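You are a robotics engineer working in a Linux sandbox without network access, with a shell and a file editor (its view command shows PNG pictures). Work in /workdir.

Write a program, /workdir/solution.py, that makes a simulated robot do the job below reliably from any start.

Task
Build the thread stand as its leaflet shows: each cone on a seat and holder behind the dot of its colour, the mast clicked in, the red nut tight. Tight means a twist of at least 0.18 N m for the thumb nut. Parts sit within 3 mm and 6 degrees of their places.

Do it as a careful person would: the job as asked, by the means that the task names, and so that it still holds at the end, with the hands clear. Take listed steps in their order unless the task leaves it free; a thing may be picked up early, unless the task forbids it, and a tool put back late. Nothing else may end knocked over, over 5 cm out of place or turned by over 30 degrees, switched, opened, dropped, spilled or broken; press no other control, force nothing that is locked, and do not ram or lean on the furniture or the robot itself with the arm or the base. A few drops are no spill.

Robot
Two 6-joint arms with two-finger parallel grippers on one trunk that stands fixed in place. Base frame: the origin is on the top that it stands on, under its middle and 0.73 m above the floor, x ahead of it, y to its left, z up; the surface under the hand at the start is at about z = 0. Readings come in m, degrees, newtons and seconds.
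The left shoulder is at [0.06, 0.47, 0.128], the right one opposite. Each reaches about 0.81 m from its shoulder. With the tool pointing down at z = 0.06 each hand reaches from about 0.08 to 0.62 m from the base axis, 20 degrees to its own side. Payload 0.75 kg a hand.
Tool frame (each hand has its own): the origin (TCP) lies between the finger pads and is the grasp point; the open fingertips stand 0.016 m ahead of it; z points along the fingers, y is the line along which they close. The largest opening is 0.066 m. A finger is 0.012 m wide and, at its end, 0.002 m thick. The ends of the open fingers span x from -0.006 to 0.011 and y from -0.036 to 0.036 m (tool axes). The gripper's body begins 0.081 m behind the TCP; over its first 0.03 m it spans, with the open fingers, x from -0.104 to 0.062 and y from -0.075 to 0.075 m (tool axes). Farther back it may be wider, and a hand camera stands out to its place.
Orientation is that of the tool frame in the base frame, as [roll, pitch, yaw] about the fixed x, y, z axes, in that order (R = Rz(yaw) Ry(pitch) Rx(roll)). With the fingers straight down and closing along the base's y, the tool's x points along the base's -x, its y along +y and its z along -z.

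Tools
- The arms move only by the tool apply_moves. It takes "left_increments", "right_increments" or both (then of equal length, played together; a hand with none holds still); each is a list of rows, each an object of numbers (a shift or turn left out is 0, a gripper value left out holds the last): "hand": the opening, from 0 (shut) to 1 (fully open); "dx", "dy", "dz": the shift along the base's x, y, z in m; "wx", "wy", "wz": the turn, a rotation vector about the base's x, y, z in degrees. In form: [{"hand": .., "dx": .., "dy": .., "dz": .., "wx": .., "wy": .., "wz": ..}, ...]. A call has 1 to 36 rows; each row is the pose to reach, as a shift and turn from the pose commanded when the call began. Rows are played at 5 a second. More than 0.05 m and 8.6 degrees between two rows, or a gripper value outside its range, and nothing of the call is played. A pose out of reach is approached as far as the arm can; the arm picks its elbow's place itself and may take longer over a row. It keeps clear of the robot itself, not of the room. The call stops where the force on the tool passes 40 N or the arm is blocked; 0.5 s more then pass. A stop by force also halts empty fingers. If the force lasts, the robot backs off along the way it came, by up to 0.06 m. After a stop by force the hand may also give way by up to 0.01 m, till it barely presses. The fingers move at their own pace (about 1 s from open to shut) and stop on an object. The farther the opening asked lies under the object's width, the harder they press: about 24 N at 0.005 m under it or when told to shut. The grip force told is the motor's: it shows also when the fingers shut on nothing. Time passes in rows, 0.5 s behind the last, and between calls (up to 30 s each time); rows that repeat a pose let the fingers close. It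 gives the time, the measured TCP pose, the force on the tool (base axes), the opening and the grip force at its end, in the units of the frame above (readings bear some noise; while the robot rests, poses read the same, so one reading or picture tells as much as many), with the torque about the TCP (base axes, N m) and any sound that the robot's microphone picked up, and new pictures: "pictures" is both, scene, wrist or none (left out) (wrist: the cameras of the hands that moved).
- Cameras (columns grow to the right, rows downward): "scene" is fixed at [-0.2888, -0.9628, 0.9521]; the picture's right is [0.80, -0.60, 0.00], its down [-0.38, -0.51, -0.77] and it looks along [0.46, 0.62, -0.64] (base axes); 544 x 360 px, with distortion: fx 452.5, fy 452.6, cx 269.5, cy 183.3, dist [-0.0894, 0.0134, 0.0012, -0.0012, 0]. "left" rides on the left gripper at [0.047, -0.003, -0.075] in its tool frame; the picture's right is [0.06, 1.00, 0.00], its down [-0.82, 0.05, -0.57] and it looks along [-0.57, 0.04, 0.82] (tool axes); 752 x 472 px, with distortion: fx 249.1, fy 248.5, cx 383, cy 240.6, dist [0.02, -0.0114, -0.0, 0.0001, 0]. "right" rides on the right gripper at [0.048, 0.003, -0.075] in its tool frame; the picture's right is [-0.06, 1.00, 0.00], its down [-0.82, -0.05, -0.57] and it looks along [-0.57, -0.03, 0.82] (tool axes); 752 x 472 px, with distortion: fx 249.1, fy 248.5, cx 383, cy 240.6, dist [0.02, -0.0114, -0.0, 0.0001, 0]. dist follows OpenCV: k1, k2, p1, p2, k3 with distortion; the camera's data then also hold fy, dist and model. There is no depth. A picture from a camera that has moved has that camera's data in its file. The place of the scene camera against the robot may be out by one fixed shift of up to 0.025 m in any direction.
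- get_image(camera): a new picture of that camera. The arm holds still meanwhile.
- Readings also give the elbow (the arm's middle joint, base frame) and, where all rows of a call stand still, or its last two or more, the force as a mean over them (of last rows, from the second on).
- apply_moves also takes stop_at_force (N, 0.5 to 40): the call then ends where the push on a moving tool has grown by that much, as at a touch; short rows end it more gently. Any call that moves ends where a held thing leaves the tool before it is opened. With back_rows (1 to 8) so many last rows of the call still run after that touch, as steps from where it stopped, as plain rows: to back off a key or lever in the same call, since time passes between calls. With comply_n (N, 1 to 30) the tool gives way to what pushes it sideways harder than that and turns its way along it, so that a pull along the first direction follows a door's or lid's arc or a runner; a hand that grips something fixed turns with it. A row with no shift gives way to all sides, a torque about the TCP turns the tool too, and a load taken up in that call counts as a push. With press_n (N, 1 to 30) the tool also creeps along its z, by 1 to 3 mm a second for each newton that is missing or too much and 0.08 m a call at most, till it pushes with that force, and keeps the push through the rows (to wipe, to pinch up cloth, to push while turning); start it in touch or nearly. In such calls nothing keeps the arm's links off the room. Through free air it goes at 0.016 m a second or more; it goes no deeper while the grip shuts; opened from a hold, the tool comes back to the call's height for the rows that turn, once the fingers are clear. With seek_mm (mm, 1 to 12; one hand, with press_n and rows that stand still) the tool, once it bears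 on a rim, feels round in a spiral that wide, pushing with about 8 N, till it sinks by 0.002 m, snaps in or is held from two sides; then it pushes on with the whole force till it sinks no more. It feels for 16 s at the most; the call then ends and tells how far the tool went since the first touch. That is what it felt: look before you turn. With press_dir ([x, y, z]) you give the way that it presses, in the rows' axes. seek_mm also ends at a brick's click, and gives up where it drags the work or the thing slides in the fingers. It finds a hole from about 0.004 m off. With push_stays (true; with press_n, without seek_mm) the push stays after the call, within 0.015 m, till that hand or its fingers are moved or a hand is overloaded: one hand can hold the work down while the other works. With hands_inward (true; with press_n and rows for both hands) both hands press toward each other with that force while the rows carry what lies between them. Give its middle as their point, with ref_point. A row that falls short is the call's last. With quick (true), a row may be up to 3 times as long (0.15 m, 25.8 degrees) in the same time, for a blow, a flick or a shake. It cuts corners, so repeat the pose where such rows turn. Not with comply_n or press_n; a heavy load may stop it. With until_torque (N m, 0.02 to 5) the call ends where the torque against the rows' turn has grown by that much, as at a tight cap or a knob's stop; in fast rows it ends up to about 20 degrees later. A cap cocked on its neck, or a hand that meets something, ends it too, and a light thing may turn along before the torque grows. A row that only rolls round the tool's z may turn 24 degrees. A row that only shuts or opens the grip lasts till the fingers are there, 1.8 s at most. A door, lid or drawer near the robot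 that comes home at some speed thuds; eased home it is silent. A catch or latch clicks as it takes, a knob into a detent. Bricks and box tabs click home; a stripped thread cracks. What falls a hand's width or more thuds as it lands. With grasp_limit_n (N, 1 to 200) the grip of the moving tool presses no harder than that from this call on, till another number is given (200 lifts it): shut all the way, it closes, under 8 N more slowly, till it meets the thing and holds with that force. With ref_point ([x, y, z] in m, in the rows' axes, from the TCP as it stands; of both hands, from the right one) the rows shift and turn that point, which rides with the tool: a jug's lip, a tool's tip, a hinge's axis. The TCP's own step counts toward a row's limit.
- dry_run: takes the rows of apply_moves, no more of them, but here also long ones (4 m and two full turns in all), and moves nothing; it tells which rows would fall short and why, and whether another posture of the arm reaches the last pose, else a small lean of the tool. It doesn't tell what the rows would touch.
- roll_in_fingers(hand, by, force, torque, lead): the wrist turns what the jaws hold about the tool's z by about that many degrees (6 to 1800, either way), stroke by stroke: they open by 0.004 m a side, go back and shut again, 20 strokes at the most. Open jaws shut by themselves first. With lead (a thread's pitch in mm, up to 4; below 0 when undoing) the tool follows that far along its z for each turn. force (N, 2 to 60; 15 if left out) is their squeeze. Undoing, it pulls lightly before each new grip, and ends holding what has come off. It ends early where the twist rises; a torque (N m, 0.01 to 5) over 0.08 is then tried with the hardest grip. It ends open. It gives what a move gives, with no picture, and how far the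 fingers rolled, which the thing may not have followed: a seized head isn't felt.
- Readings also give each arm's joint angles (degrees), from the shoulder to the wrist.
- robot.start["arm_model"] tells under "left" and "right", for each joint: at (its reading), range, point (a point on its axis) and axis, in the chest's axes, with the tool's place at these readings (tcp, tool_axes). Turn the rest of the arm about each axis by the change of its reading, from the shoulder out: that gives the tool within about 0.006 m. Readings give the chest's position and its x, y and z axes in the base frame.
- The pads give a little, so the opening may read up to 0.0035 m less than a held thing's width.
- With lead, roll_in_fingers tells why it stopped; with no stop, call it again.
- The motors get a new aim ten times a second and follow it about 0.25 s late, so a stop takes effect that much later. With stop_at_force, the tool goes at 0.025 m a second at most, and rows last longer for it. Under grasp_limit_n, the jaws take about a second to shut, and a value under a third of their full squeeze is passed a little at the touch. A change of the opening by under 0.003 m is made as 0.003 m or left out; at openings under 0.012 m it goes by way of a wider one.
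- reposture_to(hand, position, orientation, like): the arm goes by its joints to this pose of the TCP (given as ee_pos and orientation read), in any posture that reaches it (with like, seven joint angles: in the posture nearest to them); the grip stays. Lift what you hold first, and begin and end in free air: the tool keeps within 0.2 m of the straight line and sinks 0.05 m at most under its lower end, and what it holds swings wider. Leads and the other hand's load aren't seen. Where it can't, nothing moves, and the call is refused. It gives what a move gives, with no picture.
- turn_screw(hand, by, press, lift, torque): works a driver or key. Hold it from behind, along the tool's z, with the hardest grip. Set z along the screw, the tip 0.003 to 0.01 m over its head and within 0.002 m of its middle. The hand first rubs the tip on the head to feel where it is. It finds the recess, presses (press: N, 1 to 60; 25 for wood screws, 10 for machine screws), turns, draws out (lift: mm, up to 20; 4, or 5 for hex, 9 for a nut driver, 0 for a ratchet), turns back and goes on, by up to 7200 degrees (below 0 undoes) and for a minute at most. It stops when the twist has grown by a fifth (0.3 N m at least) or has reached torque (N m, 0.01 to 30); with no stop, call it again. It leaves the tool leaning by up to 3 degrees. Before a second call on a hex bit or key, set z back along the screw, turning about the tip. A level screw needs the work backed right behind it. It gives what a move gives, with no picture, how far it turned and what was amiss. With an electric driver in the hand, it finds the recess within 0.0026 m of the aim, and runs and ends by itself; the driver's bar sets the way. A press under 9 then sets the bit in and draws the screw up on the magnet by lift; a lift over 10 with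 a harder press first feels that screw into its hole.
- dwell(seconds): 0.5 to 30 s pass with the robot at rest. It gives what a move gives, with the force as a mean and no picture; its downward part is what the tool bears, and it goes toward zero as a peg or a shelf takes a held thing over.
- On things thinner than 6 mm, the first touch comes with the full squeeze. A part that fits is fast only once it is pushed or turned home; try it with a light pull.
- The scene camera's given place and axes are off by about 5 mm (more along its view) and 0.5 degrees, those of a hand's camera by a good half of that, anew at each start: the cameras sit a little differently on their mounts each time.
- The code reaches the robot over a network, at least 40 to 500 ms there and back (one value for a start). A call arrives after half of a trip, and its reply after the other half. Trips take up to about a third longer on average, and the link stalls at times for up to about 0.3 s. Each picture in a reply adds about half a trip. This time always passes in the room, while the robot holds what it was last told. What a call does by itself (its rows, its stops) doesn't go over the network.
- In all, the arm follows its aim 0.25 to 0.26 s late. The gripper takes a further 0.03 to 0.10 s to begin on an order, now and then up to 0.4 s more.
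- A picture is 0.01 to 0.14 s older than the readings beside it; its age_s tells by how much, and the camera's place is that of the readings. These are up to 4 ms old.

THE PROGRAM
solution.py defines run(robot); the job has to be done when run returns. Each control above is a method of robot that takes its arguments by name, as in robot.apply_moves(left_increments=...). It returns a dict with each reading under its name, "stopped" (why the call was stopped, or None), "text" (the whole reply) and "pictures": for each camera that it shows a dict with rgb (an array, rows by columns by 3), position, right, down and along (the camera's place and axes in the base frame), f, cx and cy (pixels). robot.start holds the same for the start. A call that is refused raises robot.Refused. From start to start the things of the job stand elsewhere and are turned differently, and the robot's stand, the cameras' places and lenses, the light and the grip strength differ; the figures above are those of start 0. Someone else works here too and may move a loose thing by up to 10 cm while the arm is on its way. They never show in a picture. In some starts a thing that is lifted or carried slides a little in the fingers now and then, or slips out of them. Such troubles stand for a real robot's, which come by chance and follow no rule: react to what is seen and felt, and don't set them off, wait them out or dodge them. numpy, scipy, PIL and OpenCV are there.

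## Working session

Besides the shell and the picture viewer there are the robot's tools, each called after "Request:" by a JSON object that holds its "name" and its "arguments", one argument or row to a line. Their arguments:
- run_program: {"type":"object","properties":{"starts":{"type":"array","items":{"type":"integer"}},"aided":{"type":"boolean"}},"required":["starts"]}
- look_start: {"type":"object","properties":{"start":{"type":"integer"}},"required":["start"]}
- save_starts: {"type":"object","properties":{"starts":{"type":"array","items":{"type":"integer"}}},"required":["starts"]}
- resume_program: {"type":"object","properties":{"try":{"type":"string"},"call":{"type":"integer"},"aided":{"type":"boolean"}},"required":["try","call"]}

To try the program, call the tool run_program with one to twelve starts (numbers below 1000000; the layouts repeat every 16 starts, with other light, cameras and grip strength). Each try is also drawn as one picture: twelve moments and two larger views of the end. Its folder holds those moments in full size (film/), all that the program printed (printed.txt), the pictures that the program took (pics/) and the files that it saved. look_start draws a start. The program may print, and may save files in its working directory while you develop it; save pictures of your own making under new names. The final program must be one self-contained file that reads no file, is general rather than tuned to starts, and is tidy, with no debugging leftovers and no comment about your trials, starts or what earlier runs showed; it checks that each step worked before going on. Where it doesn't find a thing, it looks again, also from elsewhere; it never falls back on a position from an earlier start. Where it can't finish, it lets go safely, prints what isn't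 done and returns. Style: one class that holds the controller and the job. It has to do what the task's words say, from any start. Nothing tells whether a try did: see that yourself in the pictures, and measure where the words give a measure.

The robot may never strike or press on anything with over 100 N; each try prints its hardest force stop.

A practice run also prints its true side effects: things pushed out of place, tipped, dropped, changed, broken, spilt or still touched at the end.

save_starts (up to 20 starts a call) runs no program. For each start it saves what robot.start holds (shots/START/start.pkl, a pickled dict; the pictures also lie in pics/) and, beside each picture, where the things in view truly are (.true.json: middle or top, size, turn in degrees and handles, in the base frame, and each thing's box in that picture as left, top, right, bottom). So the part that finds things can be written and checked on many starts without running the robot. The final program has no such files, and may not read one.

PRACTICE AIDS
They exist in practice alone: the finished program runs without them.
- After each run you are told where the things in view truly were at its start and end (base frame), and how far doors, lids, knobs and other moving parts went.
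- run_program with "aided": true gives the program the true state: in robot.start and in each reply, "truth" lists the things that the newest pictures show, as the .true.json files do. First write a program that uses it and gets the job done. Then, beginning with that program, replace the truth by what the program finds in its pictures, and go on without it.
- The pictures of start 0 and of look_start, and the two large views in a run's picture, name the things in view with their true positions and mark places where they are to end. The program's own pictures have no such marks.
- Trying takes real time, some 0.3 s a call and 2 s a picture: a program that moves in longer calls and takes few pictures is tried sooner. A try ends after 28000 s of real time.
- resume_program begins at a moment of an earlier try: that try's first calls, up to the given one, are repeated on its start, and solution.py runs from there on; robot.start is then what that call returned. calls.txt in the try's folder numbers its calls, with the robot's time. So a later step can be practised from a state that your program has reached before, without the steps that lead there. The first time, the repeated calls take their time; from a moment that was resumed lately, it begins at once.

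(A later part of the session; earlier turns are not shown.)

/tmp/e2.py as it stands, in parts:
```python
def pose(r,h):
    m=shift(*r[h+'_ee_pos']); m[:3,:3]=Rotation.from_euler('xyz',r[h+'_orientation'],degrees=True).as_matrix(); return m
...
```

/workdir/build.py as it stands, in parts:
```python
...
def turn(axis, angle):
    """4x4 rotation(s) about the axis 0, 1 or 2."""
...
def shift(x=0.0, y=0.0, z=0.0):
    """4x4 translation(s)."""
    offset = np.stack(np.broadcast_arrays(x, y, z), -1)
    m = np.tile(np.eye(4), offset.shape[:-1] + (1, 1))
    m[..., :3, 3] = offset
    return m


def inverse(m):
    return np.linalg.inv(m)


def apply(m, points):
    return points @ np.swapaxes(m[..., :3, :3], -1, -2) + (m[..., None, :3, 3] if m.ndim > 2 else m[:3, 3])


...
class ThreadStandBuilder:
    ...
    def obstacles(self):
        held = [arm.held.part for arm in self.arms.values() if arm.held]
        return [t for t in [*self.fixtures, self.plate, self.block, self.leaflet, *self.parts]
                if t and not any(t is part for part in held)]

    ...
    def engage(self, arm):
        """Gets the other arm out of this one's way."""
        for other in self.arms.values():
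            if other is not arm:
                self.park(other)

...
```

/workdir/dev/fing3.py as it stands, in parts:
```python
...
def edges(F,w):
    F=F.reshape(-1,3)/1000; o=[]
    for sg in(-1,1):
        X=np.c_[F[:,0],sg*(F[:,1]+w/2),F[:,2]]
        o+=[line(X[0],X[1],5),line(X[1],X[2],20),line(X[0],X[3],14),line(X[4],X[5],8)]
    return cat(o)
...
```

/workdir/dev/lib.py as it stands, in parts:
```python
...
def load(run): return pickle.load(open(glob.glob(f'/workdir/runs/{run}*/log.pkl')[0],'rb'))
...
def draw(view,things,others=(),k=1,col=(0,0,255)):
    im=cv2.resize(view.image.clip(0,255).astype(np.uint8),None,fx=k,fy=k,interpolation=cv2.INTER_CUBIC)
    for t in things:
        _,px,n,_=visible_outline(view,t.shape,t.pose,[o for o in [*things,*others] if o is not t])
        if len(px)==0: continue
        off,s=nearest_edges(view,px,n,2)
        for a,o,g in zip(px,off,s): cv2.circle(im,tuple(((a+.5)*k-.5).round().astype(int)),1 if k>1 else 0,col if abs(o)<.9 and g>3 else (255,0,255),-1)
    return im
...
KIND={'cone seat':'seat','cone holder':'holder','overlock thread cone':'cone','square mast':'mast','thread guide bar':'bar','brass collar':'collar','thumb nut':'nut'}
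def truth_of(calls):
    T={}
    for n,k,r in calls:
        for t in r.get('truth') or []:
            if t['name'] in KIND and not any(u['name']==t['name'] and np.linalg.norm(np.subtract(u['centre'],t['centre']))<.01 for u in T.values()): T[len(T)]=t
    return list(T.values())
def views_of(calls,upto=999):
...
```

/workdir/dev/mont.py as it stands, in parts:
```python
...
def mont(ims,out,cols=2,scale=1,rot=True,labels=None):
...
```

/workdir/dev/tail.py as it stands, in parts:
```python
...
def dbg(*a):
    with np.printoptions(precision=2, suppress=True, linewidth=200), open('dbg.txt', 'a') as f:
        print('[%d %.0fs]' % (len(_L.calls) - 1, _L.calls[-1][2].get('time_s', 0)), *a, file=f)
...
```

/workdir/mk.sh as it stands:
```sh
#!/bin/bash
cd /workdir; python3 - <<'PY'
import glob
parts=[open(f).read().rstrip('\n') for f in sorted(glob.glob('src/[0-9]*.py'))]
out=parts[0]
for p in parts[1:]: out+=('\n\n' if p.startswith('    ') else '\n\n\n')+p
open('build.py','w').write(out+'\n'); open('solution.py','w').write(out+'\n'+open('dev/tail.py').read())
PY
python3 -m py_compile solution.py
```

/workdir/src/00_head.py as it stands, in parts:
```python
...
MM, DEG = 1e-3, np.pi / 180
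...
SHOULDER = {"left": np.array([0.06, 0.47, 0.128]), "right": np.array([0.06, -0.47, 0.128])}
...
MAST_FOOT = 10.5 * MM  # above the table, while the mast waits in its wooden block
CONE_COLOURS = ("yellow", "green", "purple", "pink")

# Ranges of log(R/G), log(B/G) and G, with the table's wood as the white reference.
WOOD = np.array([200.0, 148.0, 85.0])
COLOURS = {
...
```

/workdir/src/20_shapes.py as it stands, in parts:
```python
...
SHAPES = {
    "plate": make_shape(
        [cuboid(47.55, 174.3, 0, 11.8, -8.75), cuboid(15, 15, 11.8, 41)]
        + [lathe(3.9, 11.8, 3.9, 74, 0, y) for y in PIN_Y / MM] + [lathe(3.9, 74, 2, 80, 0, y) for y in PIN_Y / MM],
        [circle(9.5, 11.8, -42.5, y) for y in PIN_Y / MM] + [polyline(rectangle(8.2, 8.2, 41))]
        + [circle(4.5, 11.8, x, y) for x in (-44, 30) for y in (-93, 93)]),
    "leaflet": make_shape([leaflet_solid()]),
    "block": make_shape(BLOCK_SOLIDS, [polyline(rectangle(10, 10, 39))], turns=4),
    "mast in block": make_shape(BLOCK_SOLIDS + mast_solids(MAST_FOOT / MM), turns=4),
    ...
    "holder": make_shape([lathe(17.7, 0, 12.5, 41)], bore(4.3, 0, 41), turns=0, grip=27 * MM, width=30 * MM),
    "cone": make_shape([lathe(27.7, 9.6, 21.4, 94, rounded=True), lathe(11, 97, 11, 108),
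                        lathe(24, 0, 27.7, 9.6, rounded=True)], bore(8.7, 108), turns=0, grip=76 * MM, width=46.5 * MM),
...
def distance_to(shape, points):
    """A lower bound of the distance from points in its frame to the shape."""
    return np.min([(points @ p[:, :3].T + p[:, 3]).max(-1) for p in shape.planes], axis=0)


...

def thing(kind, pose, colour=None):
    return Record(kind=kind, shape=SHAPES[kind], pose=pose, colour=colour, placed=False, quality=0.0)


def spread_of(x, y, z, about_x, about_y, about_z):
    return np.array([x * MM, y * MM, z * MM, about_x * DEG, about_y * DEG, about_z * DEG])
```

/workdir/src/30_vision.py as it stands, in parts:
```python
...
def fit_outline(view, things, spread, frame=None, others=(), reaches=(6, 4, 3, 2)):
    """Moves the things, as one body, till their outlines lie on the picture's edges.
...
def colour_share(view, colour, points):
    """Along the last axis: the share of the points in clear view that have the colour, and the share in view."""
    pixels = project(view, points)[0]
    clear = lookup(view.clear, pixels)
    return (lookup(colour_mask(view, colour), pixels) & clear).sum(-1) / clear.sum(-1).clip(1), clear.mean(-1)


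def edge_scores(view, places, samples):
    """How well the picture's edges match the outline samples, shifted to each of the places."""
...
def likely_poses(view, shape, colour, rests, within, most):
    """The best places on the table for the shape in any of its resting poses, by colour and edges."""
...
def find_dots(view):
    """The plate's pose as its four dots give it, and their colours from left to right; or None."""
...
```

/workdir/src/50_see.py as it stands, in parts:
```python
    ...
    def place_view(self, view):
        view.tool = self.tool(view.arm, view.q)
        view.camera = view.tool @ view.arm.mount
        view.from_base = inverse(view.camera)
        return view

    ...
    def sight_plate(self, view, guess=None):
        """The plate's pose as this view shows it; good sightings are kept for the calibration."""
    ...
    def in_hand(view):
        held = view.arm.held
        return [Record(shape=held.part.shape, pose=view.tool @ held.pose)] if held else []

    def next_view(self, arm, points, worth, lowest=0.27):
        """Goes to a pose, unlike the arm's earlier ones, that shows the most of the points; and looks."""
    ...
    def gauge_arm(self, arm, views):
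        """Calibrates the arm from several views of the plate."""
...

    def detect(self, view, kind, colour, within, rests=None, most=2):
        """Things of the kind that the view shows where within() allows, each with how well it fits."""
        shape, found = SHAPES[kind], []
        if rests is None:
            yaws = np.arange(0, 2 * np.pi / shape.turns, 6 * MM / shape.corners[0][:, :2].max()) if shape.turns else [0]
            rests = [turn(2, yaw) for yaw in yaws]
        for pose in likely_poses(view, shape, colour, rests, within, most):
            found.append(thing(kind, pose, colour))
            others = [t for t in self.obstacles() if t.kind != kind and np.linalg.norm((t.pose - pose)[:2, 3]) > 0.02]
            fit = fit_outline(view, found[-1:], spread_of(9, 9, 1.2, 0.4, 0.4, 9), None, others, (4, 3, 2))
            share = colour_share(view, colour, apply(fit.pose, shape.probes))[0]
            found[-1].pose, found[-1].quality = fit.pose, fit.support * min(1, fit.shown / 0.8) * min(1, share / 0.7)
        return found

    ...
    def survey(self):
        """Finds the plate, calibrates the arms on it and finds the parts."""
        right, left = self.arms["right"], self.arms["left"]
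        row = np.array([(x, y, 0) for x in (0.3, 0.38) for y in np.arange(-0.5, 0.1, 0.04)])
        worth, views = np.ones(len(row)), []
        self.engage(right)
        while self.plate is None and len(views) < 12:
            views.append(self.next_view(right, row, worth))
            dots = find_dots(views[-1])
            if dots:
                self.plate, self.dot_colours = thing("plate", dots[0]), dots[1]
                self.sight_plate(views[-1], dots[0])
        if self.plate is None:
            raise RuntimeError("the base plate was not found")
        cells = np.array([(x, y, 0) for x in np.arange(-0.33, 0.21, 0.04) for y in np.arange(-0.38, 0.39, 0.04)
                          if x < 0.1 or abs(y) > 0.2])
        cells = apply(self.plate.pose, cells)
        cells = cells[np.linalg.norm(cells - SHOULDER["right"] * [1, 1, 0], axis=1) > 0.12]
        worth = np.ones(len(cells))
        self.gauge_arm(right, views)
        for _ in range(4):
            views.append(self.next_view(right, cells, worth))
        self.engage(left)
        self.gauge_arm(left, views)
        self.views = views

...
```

```bash
cd /workdir; cat dev/tb.py; echo ------; cat dev/tb2.py; echo -----; cat dev/leaf.py; cat dev/mont.py
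```

```text
import pickle,sys,numpy as np,json
from scipy.spatial.transform import Rotation as Ro
from scipy.optimize import least_squares
np.set_printoptions(precision=2,suppress=True,linewidth=170)
def camRT(p):
    R=np.array([p['right'],p['down'],p['along']],float).T
    U,_,V=np.linalg.svd(R); return U@V,np.array(p['position'],float)
def proj(p,R,t,X):
    c=(X-t)@R; z=np.maximum(c[:,2],1e-3); x=c[:,0]/z;y=c[:,1]/z
    k1,k2,p1,p2,k3=p['dist']; r2=np.minimum(x*x+y*y,4); d=1+k1*r2+k2*r2*r2+k3*r2**3
    xd=x*d+2*p1*x*y+p2*(r2+2*x*x); yd=y*d+p1*(r2+2*y*y)+2*p2*x*y
    return np.c_[p['f']*xd+p['cx'],p['fy']*yd+p['cy']]
A=np.linspace(0,2*np.pi,60,endpoint=False)
def circ(r,z): return np.c_[r*np.cos(A),r*np.sin(A),np.full(len(A),z)]
SH={'cone seat':[(0.027,0),(0.027,0.011)],'cone holder':[(0.0175,0),(0.0125,0.041)],'overlock thread cone':[(0.027,0),(0.021,0.098),(0.0125,0.108)],'thumb nut':[(0.016,0),(0.016,0.016)],'brass collar':[(0.0105,0),(0.0105,0.01)]}
def pts(t,SH=SH):
    c=np.array(t['centre'],float); c[2]=t['foot_top_z'][0]
    return np.vstack([circ(*a) for a in SH[t['name']]])+c
def usable(th):
    return [t for t in th if t['name'] in SH and 'box' in t and t['tilt']<3]
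def res(p,R,t,th,SH=SH):
    o=[]
    for a in th:
        uv=proj(p,R,t,pts(a,SH)); b=np.r_[uv.min(0),uv.max(0)]; B=np.array(a['box'],float)
        ok=(B[0]>1)&(B[1]>1)&(B[2]<750)&(B[3]<470)
        if ok: o.append(b-B)
    return np.concatenate(o) if o else np.zeros(0)
def fit(p,th,SH=SH):
    R,t=camRT(p); th=usable(th)
    if len(res(p,R,t,th))<12: return None
    f=lambda x:res(p,Ro.from_rotvec(x[:3]).as_matrix()@R,t+x[3:],th,SH)
    s=least_squares(f,np.zeros(6),loss='soft_l1',x_scale=0.01)
    return Ro.from_rotvec(s.x[:3]).as_matrix()@R,t+s.x[3:],s.x,s.fun
if __name__=='__main__':
    log=pickle.load(open('runs/003_start10/log.pkl','rb'))
    print(type(log[3][2]['truth']), str(log[3][2]['truth'])[:900])
    import glob
    for s in range(16):
      st=pickle.load(open(f'shots/{s}/start.pkl','rb'))
      for h in ('left','right'):
        th=json.load(open(f'shots/{s}/pics/000_{h}.true.json'))['things']
        p=st['pictures'][h]; r=fit(p,th)
        if r is None: continue
        R,t=camRT(p); tcp=np.array(st[h+'_ee_pos']); d=r[0]@R.T@(tcp-t)+r[1]-tcp
        print(s,h,np.degrees(r[2][:3]),r[2][3:]*1000,'tcp',d*1000,'rms %.2f'%np.std(r[3]),len(r[3]),p['f'],p['cx'],p['cy'],p['dist'][:2])
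------
from tb import *
log=pickle.load(open('runs/003_start10/log.pkl','rb'))
print([ (i,sum('box' in t for t in l[2]['truth']),len(l[2]['truth'])) for i,l in enumerate(log)])
print(log[5][2]['truth'][-3:])
data=[]
for s in range(16):
  st=pickle.load(open(f'shots/{s}/start.pkl','rb'))
  for h in ('left','right'):
    th=usable(json.load(open(f'shots/{s}/pics/000_{h}.true.json'))['things'])
    p=st['pictures'][h]
    if len(res(p,*camRT(p),th))>=20: data.append((p,th))
def sh(q): return {'cone seat':[(q[0],0),(q[1],0.011)],'cone holder':[(q[2],0),(q[3],0.041)],'overlock thread cone':[(q[4],0),(q[5],q[9]),(q[6],0.108)],'thumb nut':[(q[7],0),(q[7],0.016)],'brass collar':[(q[8],0),(q[8],0.01)]}
q0=np.array([.027,.027,.0175,.0125,.027,.021,.0125,.016,.0105,0.098])
def f(x):
    o=[]
    for k,(p,th) in enumerate(data):
        R,t=camRT(p); y=x[10+6*k:16+6*k]
        o.append(res(p,Ro.from_rotvec(y[:3]).as_matrix()@R,t+y[3:],th,sh(x[:10])))
    return np.concatenate(o)
s=least_squares(f,np.r_[q0,np.zeros(6*len(data))],loss='soft_l1',x_scale=0.01,max_nfev=25)
print(s.x[:10]*1000,np.std(s.fun),np.median(abs(s.fun)))
for k,(p,th) in enumerate(data[:4]):
    R,t=camRT(p); y=s.x[10+6*k:16+6*k]
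    for a in th: print(k,a['name'],a['box'],res(p,Ro.from_rotvec(y[:3]).as_matrix()@R,t+y[3:],[a],sh(s.x[:10])))
-----
from ba import *
sets,g=pickle.load(open('/tmp/sets2.pkl','rb'))
ims=[]
for s in range(16):
    st=pickle.load(open(f'shots/{s}/start.pkl','rb')); p=prep(st['pictures']['right']); p['dark']=darkmask(p)
    th={}
    for c in ('scene','left','right'):
        for t in json.load(open(f'shots/{s}/pics/000_{c}.true.json'))['things']: th[tuple(t['centre'])]=t
    best=None
    for y in np.arange(-0.4,0,0.03):
        PL=T(None,[.41,y,0]); C=initpose(p,PL)
        if C is None: continue
        c=np.linalg.norm(log6(inv(campose(p))@C)/[.008,.008,.008,.04,.04,.04]); n=sum(len(m[1]) for m in measure(p,C,[('plate',PL)],g,2,1) for _ in [0] )
        C=refine(p,C,[('plate',PL)],g); me=measure(p,C,[('plate',PL)],g,2,1); n=(np.abs(resid(p,C,[('plate',PL)],g,me))<.5).sum()
        if best is None or n-3*c>best[0]: best=(n-3*c,y,C,PL)
    if best is None: print(s,None); continue
    _,y,C,PL=best
    # bird's eye view in the plate frame
    X,Y=np.meshgrid(np.arange(0.2,-0.1,-0.002),np.arange(.38,-.38,-.002),indexing='ij'); u=proj(p,ap(inv(C)@PL,np.c_[X.ravel(),Y.ravel(),0*X.ravel()])).astype(np.float32).reshape(X.shape+(2,))
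    im=cv2.remap(p['rgb'],u[...,0],u[...,1],1); cv2.line(im,(85,50),(295,50),(255,0,0)); ims.append(im); print(s,round(y,2),end='; ')
mont(ims,'/tmp/a.png',cols=4,rot=False,labels=range(16))
import pickle,sys,numpy as np
from PIL import Image, ImageDraw
def mont(ims,out,cols=2,scale=1,rot=True,labels=None):
    ims=[Image.fromarray(np.ascontiguousarray(i[::-1,::-1]) if rot else i) for i in ims]
    w=max(i.size[0] for i in ims); h=max(i.size[1] for i in ims); w=int(w*scale);h=int(h*scale)
    W=Image.new('RGB',(w*cols,h*((len(ims)+cols-1)//cols)))
    for k,i in enumerate(ims):
        i=i.resize((int(i.size[0]*scale),int(i.size[1]*scale)),Image.LANCZOS)
        if labels: ImageDraw.Draw(i).text((3,3),str(labels[k]),fill=(0,255,255))
        W.paste(i,((k%cols)*w,(k//cols)*h))
    W.save(out)
```

```bash
cd /workdir; sed -i 's/^BLOCK_SOLIDS = .*/BLOCK_SOLIDS = [cuboid(28.2, 28.2, 0, 9), cuboid(18, 18, 9, 39.4)]/; s/rectangle(10, 10, 39)/rectangle(10, 10, 39.4)/; s/lathe(11, 97, 11, 108)/lathe(11, 98, 11, 108)/' src/20_shapes.py; ./mk.sh; cd dev; cat > t1.py <<'E'
from lib import *
calls=load('010_start16'); b,V=views_of(calls)
print(len(V),[v.arm.side[0] for v in V])
mont([V[k].image.clip(0,255).astype(np.uint8) for k in (1,5,6,7)],'/tmp/a.png',cols=2)
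E
python3 t1.py
```

```text
15 ['r', 'r', 'r', 'r', 'r', 'r', 'r', 'r', 'r', 'l', 'l', 'l', 'l', 'l', 'l']
```

View /tmp/a.png

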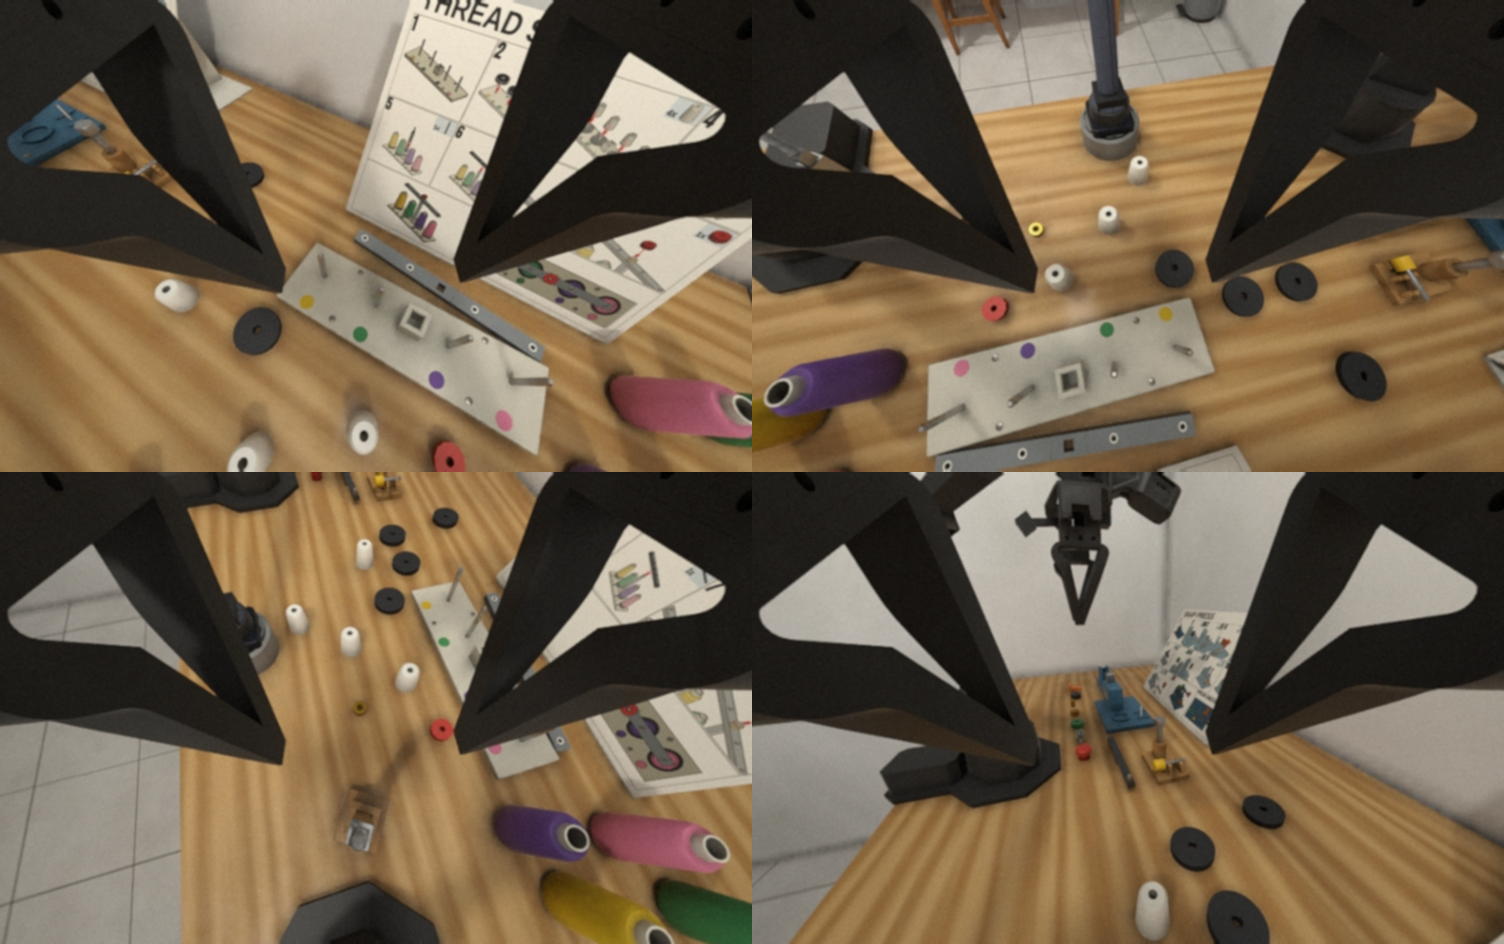

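```bash
cd /workdir; python3 - <<'E'
s=open('src/50_see.py').read()
i=s.index('    def detect(self')
s=s[:i]
open('src/50_see.py','w').write(s)
h=open('src/00_head.py').read()
h=h.replace('''CONE_COLOURS = ("yellow", "green", "purple", "pink")
''','''CONE_COLOURS = ("yellow", "green", "purple", "pink")
KIT = (*(("cone", colour, 1) for colour in CONE_COLOURS), ("seat", "black", 4), ("holder", "white", 4),
       ("nut", "red", 1), ("collar", "brass", 1), ("bar", "grey", 1), ("mast in block", "wood", 1))
''')
open('src/00_head.py','w').write(h)
E
cat > src/55_find.py <<'E'
    # ------------------------------------------------------------ finding the parts

    def match(self, view, part, spread=spread_of(9, 9, 1.2, 0.4, 0.4, 9), reaches=(4, 3, 2), ignore=None):
        """Fits the part near its pose, and rates the fit by edges and colour."""
        others = [t for t in self.obstacles() if t is not part and t is not ignore]
        others += [t for t in self.in_hand(view) if t.shape is not part.shape]
        fit = fit_outline(view, [part], spread, None, others, reaches)
        share = colour_share(view, part.colour, apply(fit.pose, part.shape.probes))[0]
        fit.quality = fit.support * min(1, fit.shown / 0.7) * min(1, 0.3 + share) * min(1, fit.count / 25)
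        return fit

    def vacant(self, points, ignore=None):
        """Which of the points lie in the work area, and not under a known thing."""
        x, y = apply(inverse(self.plate.pose), points)[:, :2].T
        free = (-0.42 < x) & (x < 0.32) & (np.abs(y) < 0.52)
        for t in self.obstacles():
            if t is not ignore:
                near = free & (np.abs(points - apply(t.pose, t.shape.middle))[:, :2] < t.shape.reach).all(1)
                free[near] = distance_to(t.shape, apply(inverse(t.pose), points[near] * [1, 1, 0] + [0, 0, 0.008])) > 0.006
        return free

    def detect(self, view, kind, colour, within, rests, most=3, ignore=None):
        """Things of the kind that the view shows where within() allows, the best fitting first."""
        found = [thing(kind, pose, colour) for pose in likely_poses(view, SHAPES[kind], colour, rests, within, most)]
        for part in found:
            fit = self.match(view, part, ignore=ignore)
            part.pose, part.quality = fit.pose, fit.quality
        return sorted(found, key=lambda part: -part.quality)

    def missing(self):
        counts = [(kind, colour, count - sum((p.kind, p.colour) == (kind, colour) for p in self.parts))
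                  for kind, colour, count in KIT]
        return [entry for entry in counts if entry[2]]

    def find_parts(self, views, fresh, need):
        """Adds the missing parts that one of the fresh views shows and another view confirms."""
        for kind, colour, count in self.missing():
            for view in fresh:
                for part in self.detect(view, kind, colour, self.vacant, upright(SHAPES[kind]), 2 * count + 2) if count else ():
                    if count and part.quality > need and self.vacant(apply(part.pose, part.shape.middle[None]))[0]:
                        second = max(self.match(v, part, spread_of(2, 2, 1, 0.3, 0.3, 1.5), (3, 2)).quality
                                     for v in views if v is not view)
                        dbg('cand', kind, colour, part.pose[:2, 3] * 1000, round(part.quality, 2), round(second, 2))
                        if second > need - 0.1:
                            self.parts.append(part)
                            count -= 1

    def find_leaflet(self, views):
        """Places the leaflet, which leans behind the plate, by its edges in all views."""
        shape, best = SHAPES["leaflet"], []
        places = np.array([(x, y, 0) for x in np.arange(0.06, 0.17, 0.003) for y in np.arange(-0.06, 0.06, 0.004)])
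        places = apply(self.plate.pose, places)
        for rest in turn(2, np.arange(-7, 7.1, 1) * DEG):
            samples = np.c_[apply(rest, shape.edges[::2, :3]), shape.edges[::2, 3:] @ rest[:3, :3].T]
            scores = sum(edge_scores(view, places, samples) ** 2 for view in views)
            best.append((scores.max(), shift(*places[scores.argmax()]) @ rest))
        dbg('leaflet', [round(b[0], 2) for b in best])
        self.leaflet = thing("leaflet", max(best, key=lambda b: b[0])[1])

    def survey(self):
        """Finds the plate, calibrates the right arm on it and finds the parts."""
        right, left = self.arms["right"], self.arms["left"]
        row = np.array([(x, y, 0) for x in (0.3, 0.38) for y in np.arange(-0.5, 0.1, 0.04)])
        worth, views = np.ones(len(row)), []
        self.engage(right)
        while self.plate is None and len(views) < 12:
            views.append(self.next_view(right, row, worth))
            dots = find_dots(views[-1])
            if dots:
                self.plate, self.dot_colours = thing("plate", dots[0]), dots[1]
                self.sight_plate(views[-1], dots[0])
        if self.plate is None or not self.gauge_arm(right, views):
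            raise Unfinished("the base plate was not found")
        cells = np.array([(x, y, 0) for x in np.arange(-0.33, 0.21, 0.04) for y in np.arange(-0.38, 0.39, 0.04)
                          if x < 0.1 or abs(y) > 0.2])
        cells = apply(self.plate.pose, cells)
        cells = cells[np.linalg.norm(cells - SHOULDER["right"] * [1, 1, 0], axis=1) > 0.12]
        worth = np.ones(len(cells))
        views += [self.next_view(right, cells, worth) for _ in range(3)]
        if self.plate.pose[1, 3] > -0.3:
            self.engage(left)
            self.gauge_arm(left, views)
        self.find_leaflet([self.place_view(view) for view in views])
        for need in (0.75, 0.55):
            self.find_parts(views, views[::-1], need)
        for attempt in range(16):
            if not self.missing():
                self.floor = 0.0
                return
            arm = left if attempt // 4 % 2 and self.gauged(left) else right
            self.engage(arm)
            views.append(self.next_view(arm, cells, worth))
            self.find_parts(views, views[-1:], 0.55)
        raise Unfinished("not found: " + ", ".join(f"{colour} {kind}" for kind, colour, _ in self.missing()))
E
python3 - <<'E'
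s=open('/workdir/src/20_shapes.py').read()
s=s.replace('''def thing(kind''','''def upright(shape):
    """The shape's upright poses on the table, turned in steps that the search can bridge."""
    step = 6 * MM / shape.corners[0][:, :2].max()
    return [turn(2, yaw) for yaw in (np.arange(0, 2 * np.pi / shape.turns, step) if shape.turns else [0])]


def thing(kind''')
open('/workdir/src/20_shapes.py','w').write(s)
E
./mk.sh; cd dev; cat > t1.py <<'E'
from lib import *
B.dbg=lambda *a:print('  ',*a)
for run in sys.argv[1:]:
    calls=load(run); b,V=views_of(calls); T=truth_of(calls)
    t=time.time(); b.find_leaflet(V); print('leaflet',(inverse(b.plate.pose)@b.leaflet.pose)[:2,3]*1000,time.time()-t)
    for need in (.75,.55):
        t=time.time(); b.find_parts(V,V[::-1],need); print('t',time.time()-t,b.missing())
    for p in b.parts:
        c=min(T,key=lambda t:np.linalg.norm(np.subtract(t['centre'][:2],p.pose[:2,3]))); print(p.kind,KIND[c['name']],(p.pose[:2,3]-c['centre'][:2])*1000,end='; ')
    print()
    mont([draw(V[k],[b.leaflet]+b.parts,[b.plate]) for k in (1,3,6,-1)],'/tmp/a.png',cols=2)
E
python3 t1.py 009_start19 010_start17 010_start16
```

```text
   leaflet [np.float64(3.21), np.float64(3.31), np.float64(3.59), np.float64(3.74), np.float64(3.71), np.float64(3.94), np.float64(4.12), np.float64(4.41), np.float64(4.58), np.float64(4.46), np.float64(4.24), np.float64(4.16), np.float64(3.95), np.float64(3.86), np.float64(3.68)]
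leaflet [117.  56.] 2.371035575866699
   cand cone yellow [ 266.37 -720.91] 0.81 0.87
   cand cone green [ 539.05 -617.78] 0.93 0.92
   cand cone purple [ 274.69 -579.09] 0.85 0.99
   cand cone pink [ 407.04 -671.85] 0.81 0.9
   cand seat black [ 428.2  -153.33] 0.97 0.99
   cand seat black [448.01 -66.63] 0.96 0.99
   cand seat black [ 331.3  -147.22] 0.96 0.99
   cand seat black [349.78 -31.45] 0.9 1.0
   cand holder white [268.55 -72.2 ] 0.88 0.95
   cand holder white [ 204.19 -174.19] 0.95 0.9
   cand holder white [ 288.93 -355.9 ] 0.92 0.89
   cand holder white [ 232.61 -245.84] 0.87 0.89
   cand nut red [ 241.07 -401.33] 0.78 0.8
   cand collar brass [ 288.84 -453.74] 0.82 0.85
   cand bar grey [ 110.05 -218.14] 0.93 0.91
   cand mast in block wood [ 181.32 -592.55] 0.84 0.8
t 5.193128347396851 []
t 2.6702880859375e-05 []
cone cone [-9.63 -4.91]; cone cone [-6.95 -8.78]; cone cone [-7.31 -3.09]; cone cone [-8.96 -5.85]; seat seat [ 3.2  -7.33]; seat seat [ 6.01 -8.63]; seat seat [ 2.3  -5.22]; seat seat [ 4.78 -5.45]; holder holder [ 3.55 -4.2 ]; holder holder [2.19 4.81]; holder holder [-3.07  3.1 ]; holder holder [0.61 4.16]; nut nut [4.07 7.67]; collar collar [2.84 6.26]; bar bar [ 6.05 -0.14]; mast in block mast [-6.68 -1.55]; 
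   leaflet [np.float64(3.16), np.float64(3.4), np.float64(3.83), np.float64(4.56), np.float64(5.11), np.float64(5.84), np.float64(6.01), np.float64(6.2), np.float64(5.55), np.float64(4.92), np.float64(4.52), np.float64(4.34), np.float64(3.81), np.float64(3.43), np.float64(3.13)]
leaflet [ 87. -48.] 1.3186492919921875
   cand cone yellow [ 273.86 -425.1 ] 0.87 0.85
   cand cone green [ 402.07 -402.28] 0.88 0.85
   cand cone purple [ 265.35 -287.89] 0.84 0.97
   cand cone pink [ 346.6 -313.8] 0.85 0.95
   cand seat black [350.69 273.89] 0.92 0.97
   cand seat black [429.94 152.04] 0.84 0.97
   cand seat black [299.83 185.88] 0.83 1.0
   cand seat black [565.28 195.91] 0.99 1.0
   cand holder white [230.14 -54.18] 0.97 0.91
   cand holder white [149.46  68.07] 0.86 0.95
   cand holder white [149.   132.78] 0.85 0.97
   cand holder white [257.42  60.63] 0.82 0.95
   cand nut red [ 259.87 -210.51] 0.85 0.96
   cand collar brass [119.39 -22.15] 0.85 0.95
   cand bar grey [326.26 -62.88] 0.97 1.0
   cand mast in block wood [ 138.25 -195.47] 0.8 0.76
t 1.433056116104126 []
t 2.4080276489257812e-05 []
cone cone [ 2.86 -5.1 ]; cone cone [ 3.07 -4.28]; cone cone [ 3.35 -3.89]; cone cone [ 2.6 -2.8]; seat seat [ 4.69 -3.11]; seat seat [ 3.94 -2.96]; seat seat [ 4.83 -3.12]; seat seat [ 2.28 -3.09]; holder holder [ 4.14 -2.18]; holder holder [ 4.46 -2.93]; holder holder [ 5.   -3.22]; holder holder [ 3.42 -3.37]; nut nut [ 1.87 -2.51]; collar collar [ 3.39 -3.15]; bar bar [ 4.26 -2.88]; mast in block mast [ 3.25 -3.47]; 
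   leaflet [np.float64(2.73), np.float64(2.7), np.float64(3.05), np.float64(3.52), np.float64(4.33), np.float64(4.75), np.float64(5.23), np.float64(5.73), np.float64(5.31), np.float64(4.69), np.float64(4.61), np.float64(4.35), np.float64(3.88), np.float64(3.46), np.float64(3.06)]
leaflet [117. -40.] 1.4021625518798828
   cand cone purple [ 297.42 -368.96] 0.94 0.91
   cand cone pink [ 413.19 -409.51] 0.77 0.78
   cand seat black [256.5   35.58] 0.99 0.97
   cand seat black [445.95 227.76] 0.88 0.97
   cand seat black [316.87 203.16] 0.78 0.97
   cand seat black [318.   118.92] 0.78 0.97
   cand holder white [163.44 -43.48] 0.92 0.89
   cand holder white [ 232.63 -130.21] 0.92 0.95
   cand holder white [239.73 146.57] 0.92 0.92
   cand holder white [87.95 21.84] 0.92 0.89
   cand nut red [ 253.87 -221.16] 0.83 1.0
   cand collar brass [ 148.65 -155.72] 1.0 0.95
   cand bar grey [ 426.49 -148.88] 0.86 0.97
   cand mast in block wood [ 109.09 -304.88] 0.77 0.69
t 3.9611568450927734 [('cone', 'yellow', 1), ('cone', 'green', 1)]
   cand cone yellow [ 320.92 -452.23] 0.84 0.85
   cand cone green [ 448.25 -498.43] 0.78 0.55
t 0.13665413856506348 []
cone cone [-0.58 -3.96]; cone cone [-0.81 -2.51]; seat seat [-2.5  -1.42]; seat seat [-5.05 -1.24]; seat seat [-3.13 -1.84]; seat seat [-3.   -1.08]; holder holder [-2.56 -3.48]; holder holder [-1.37 -3.21]; holder holder [-3.27 -1.43]; holder holder [-3.05 -6.16]; nut nut [-1.13 -2.16]; collar collar [-2.35 -3.72]; bar bar [-1.51 -0.88]; mast in block mast [-3.91 -3.88]; cone cone [ 1.92 -4.23]; cone cone [ 2.25 -3.43]; 
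```

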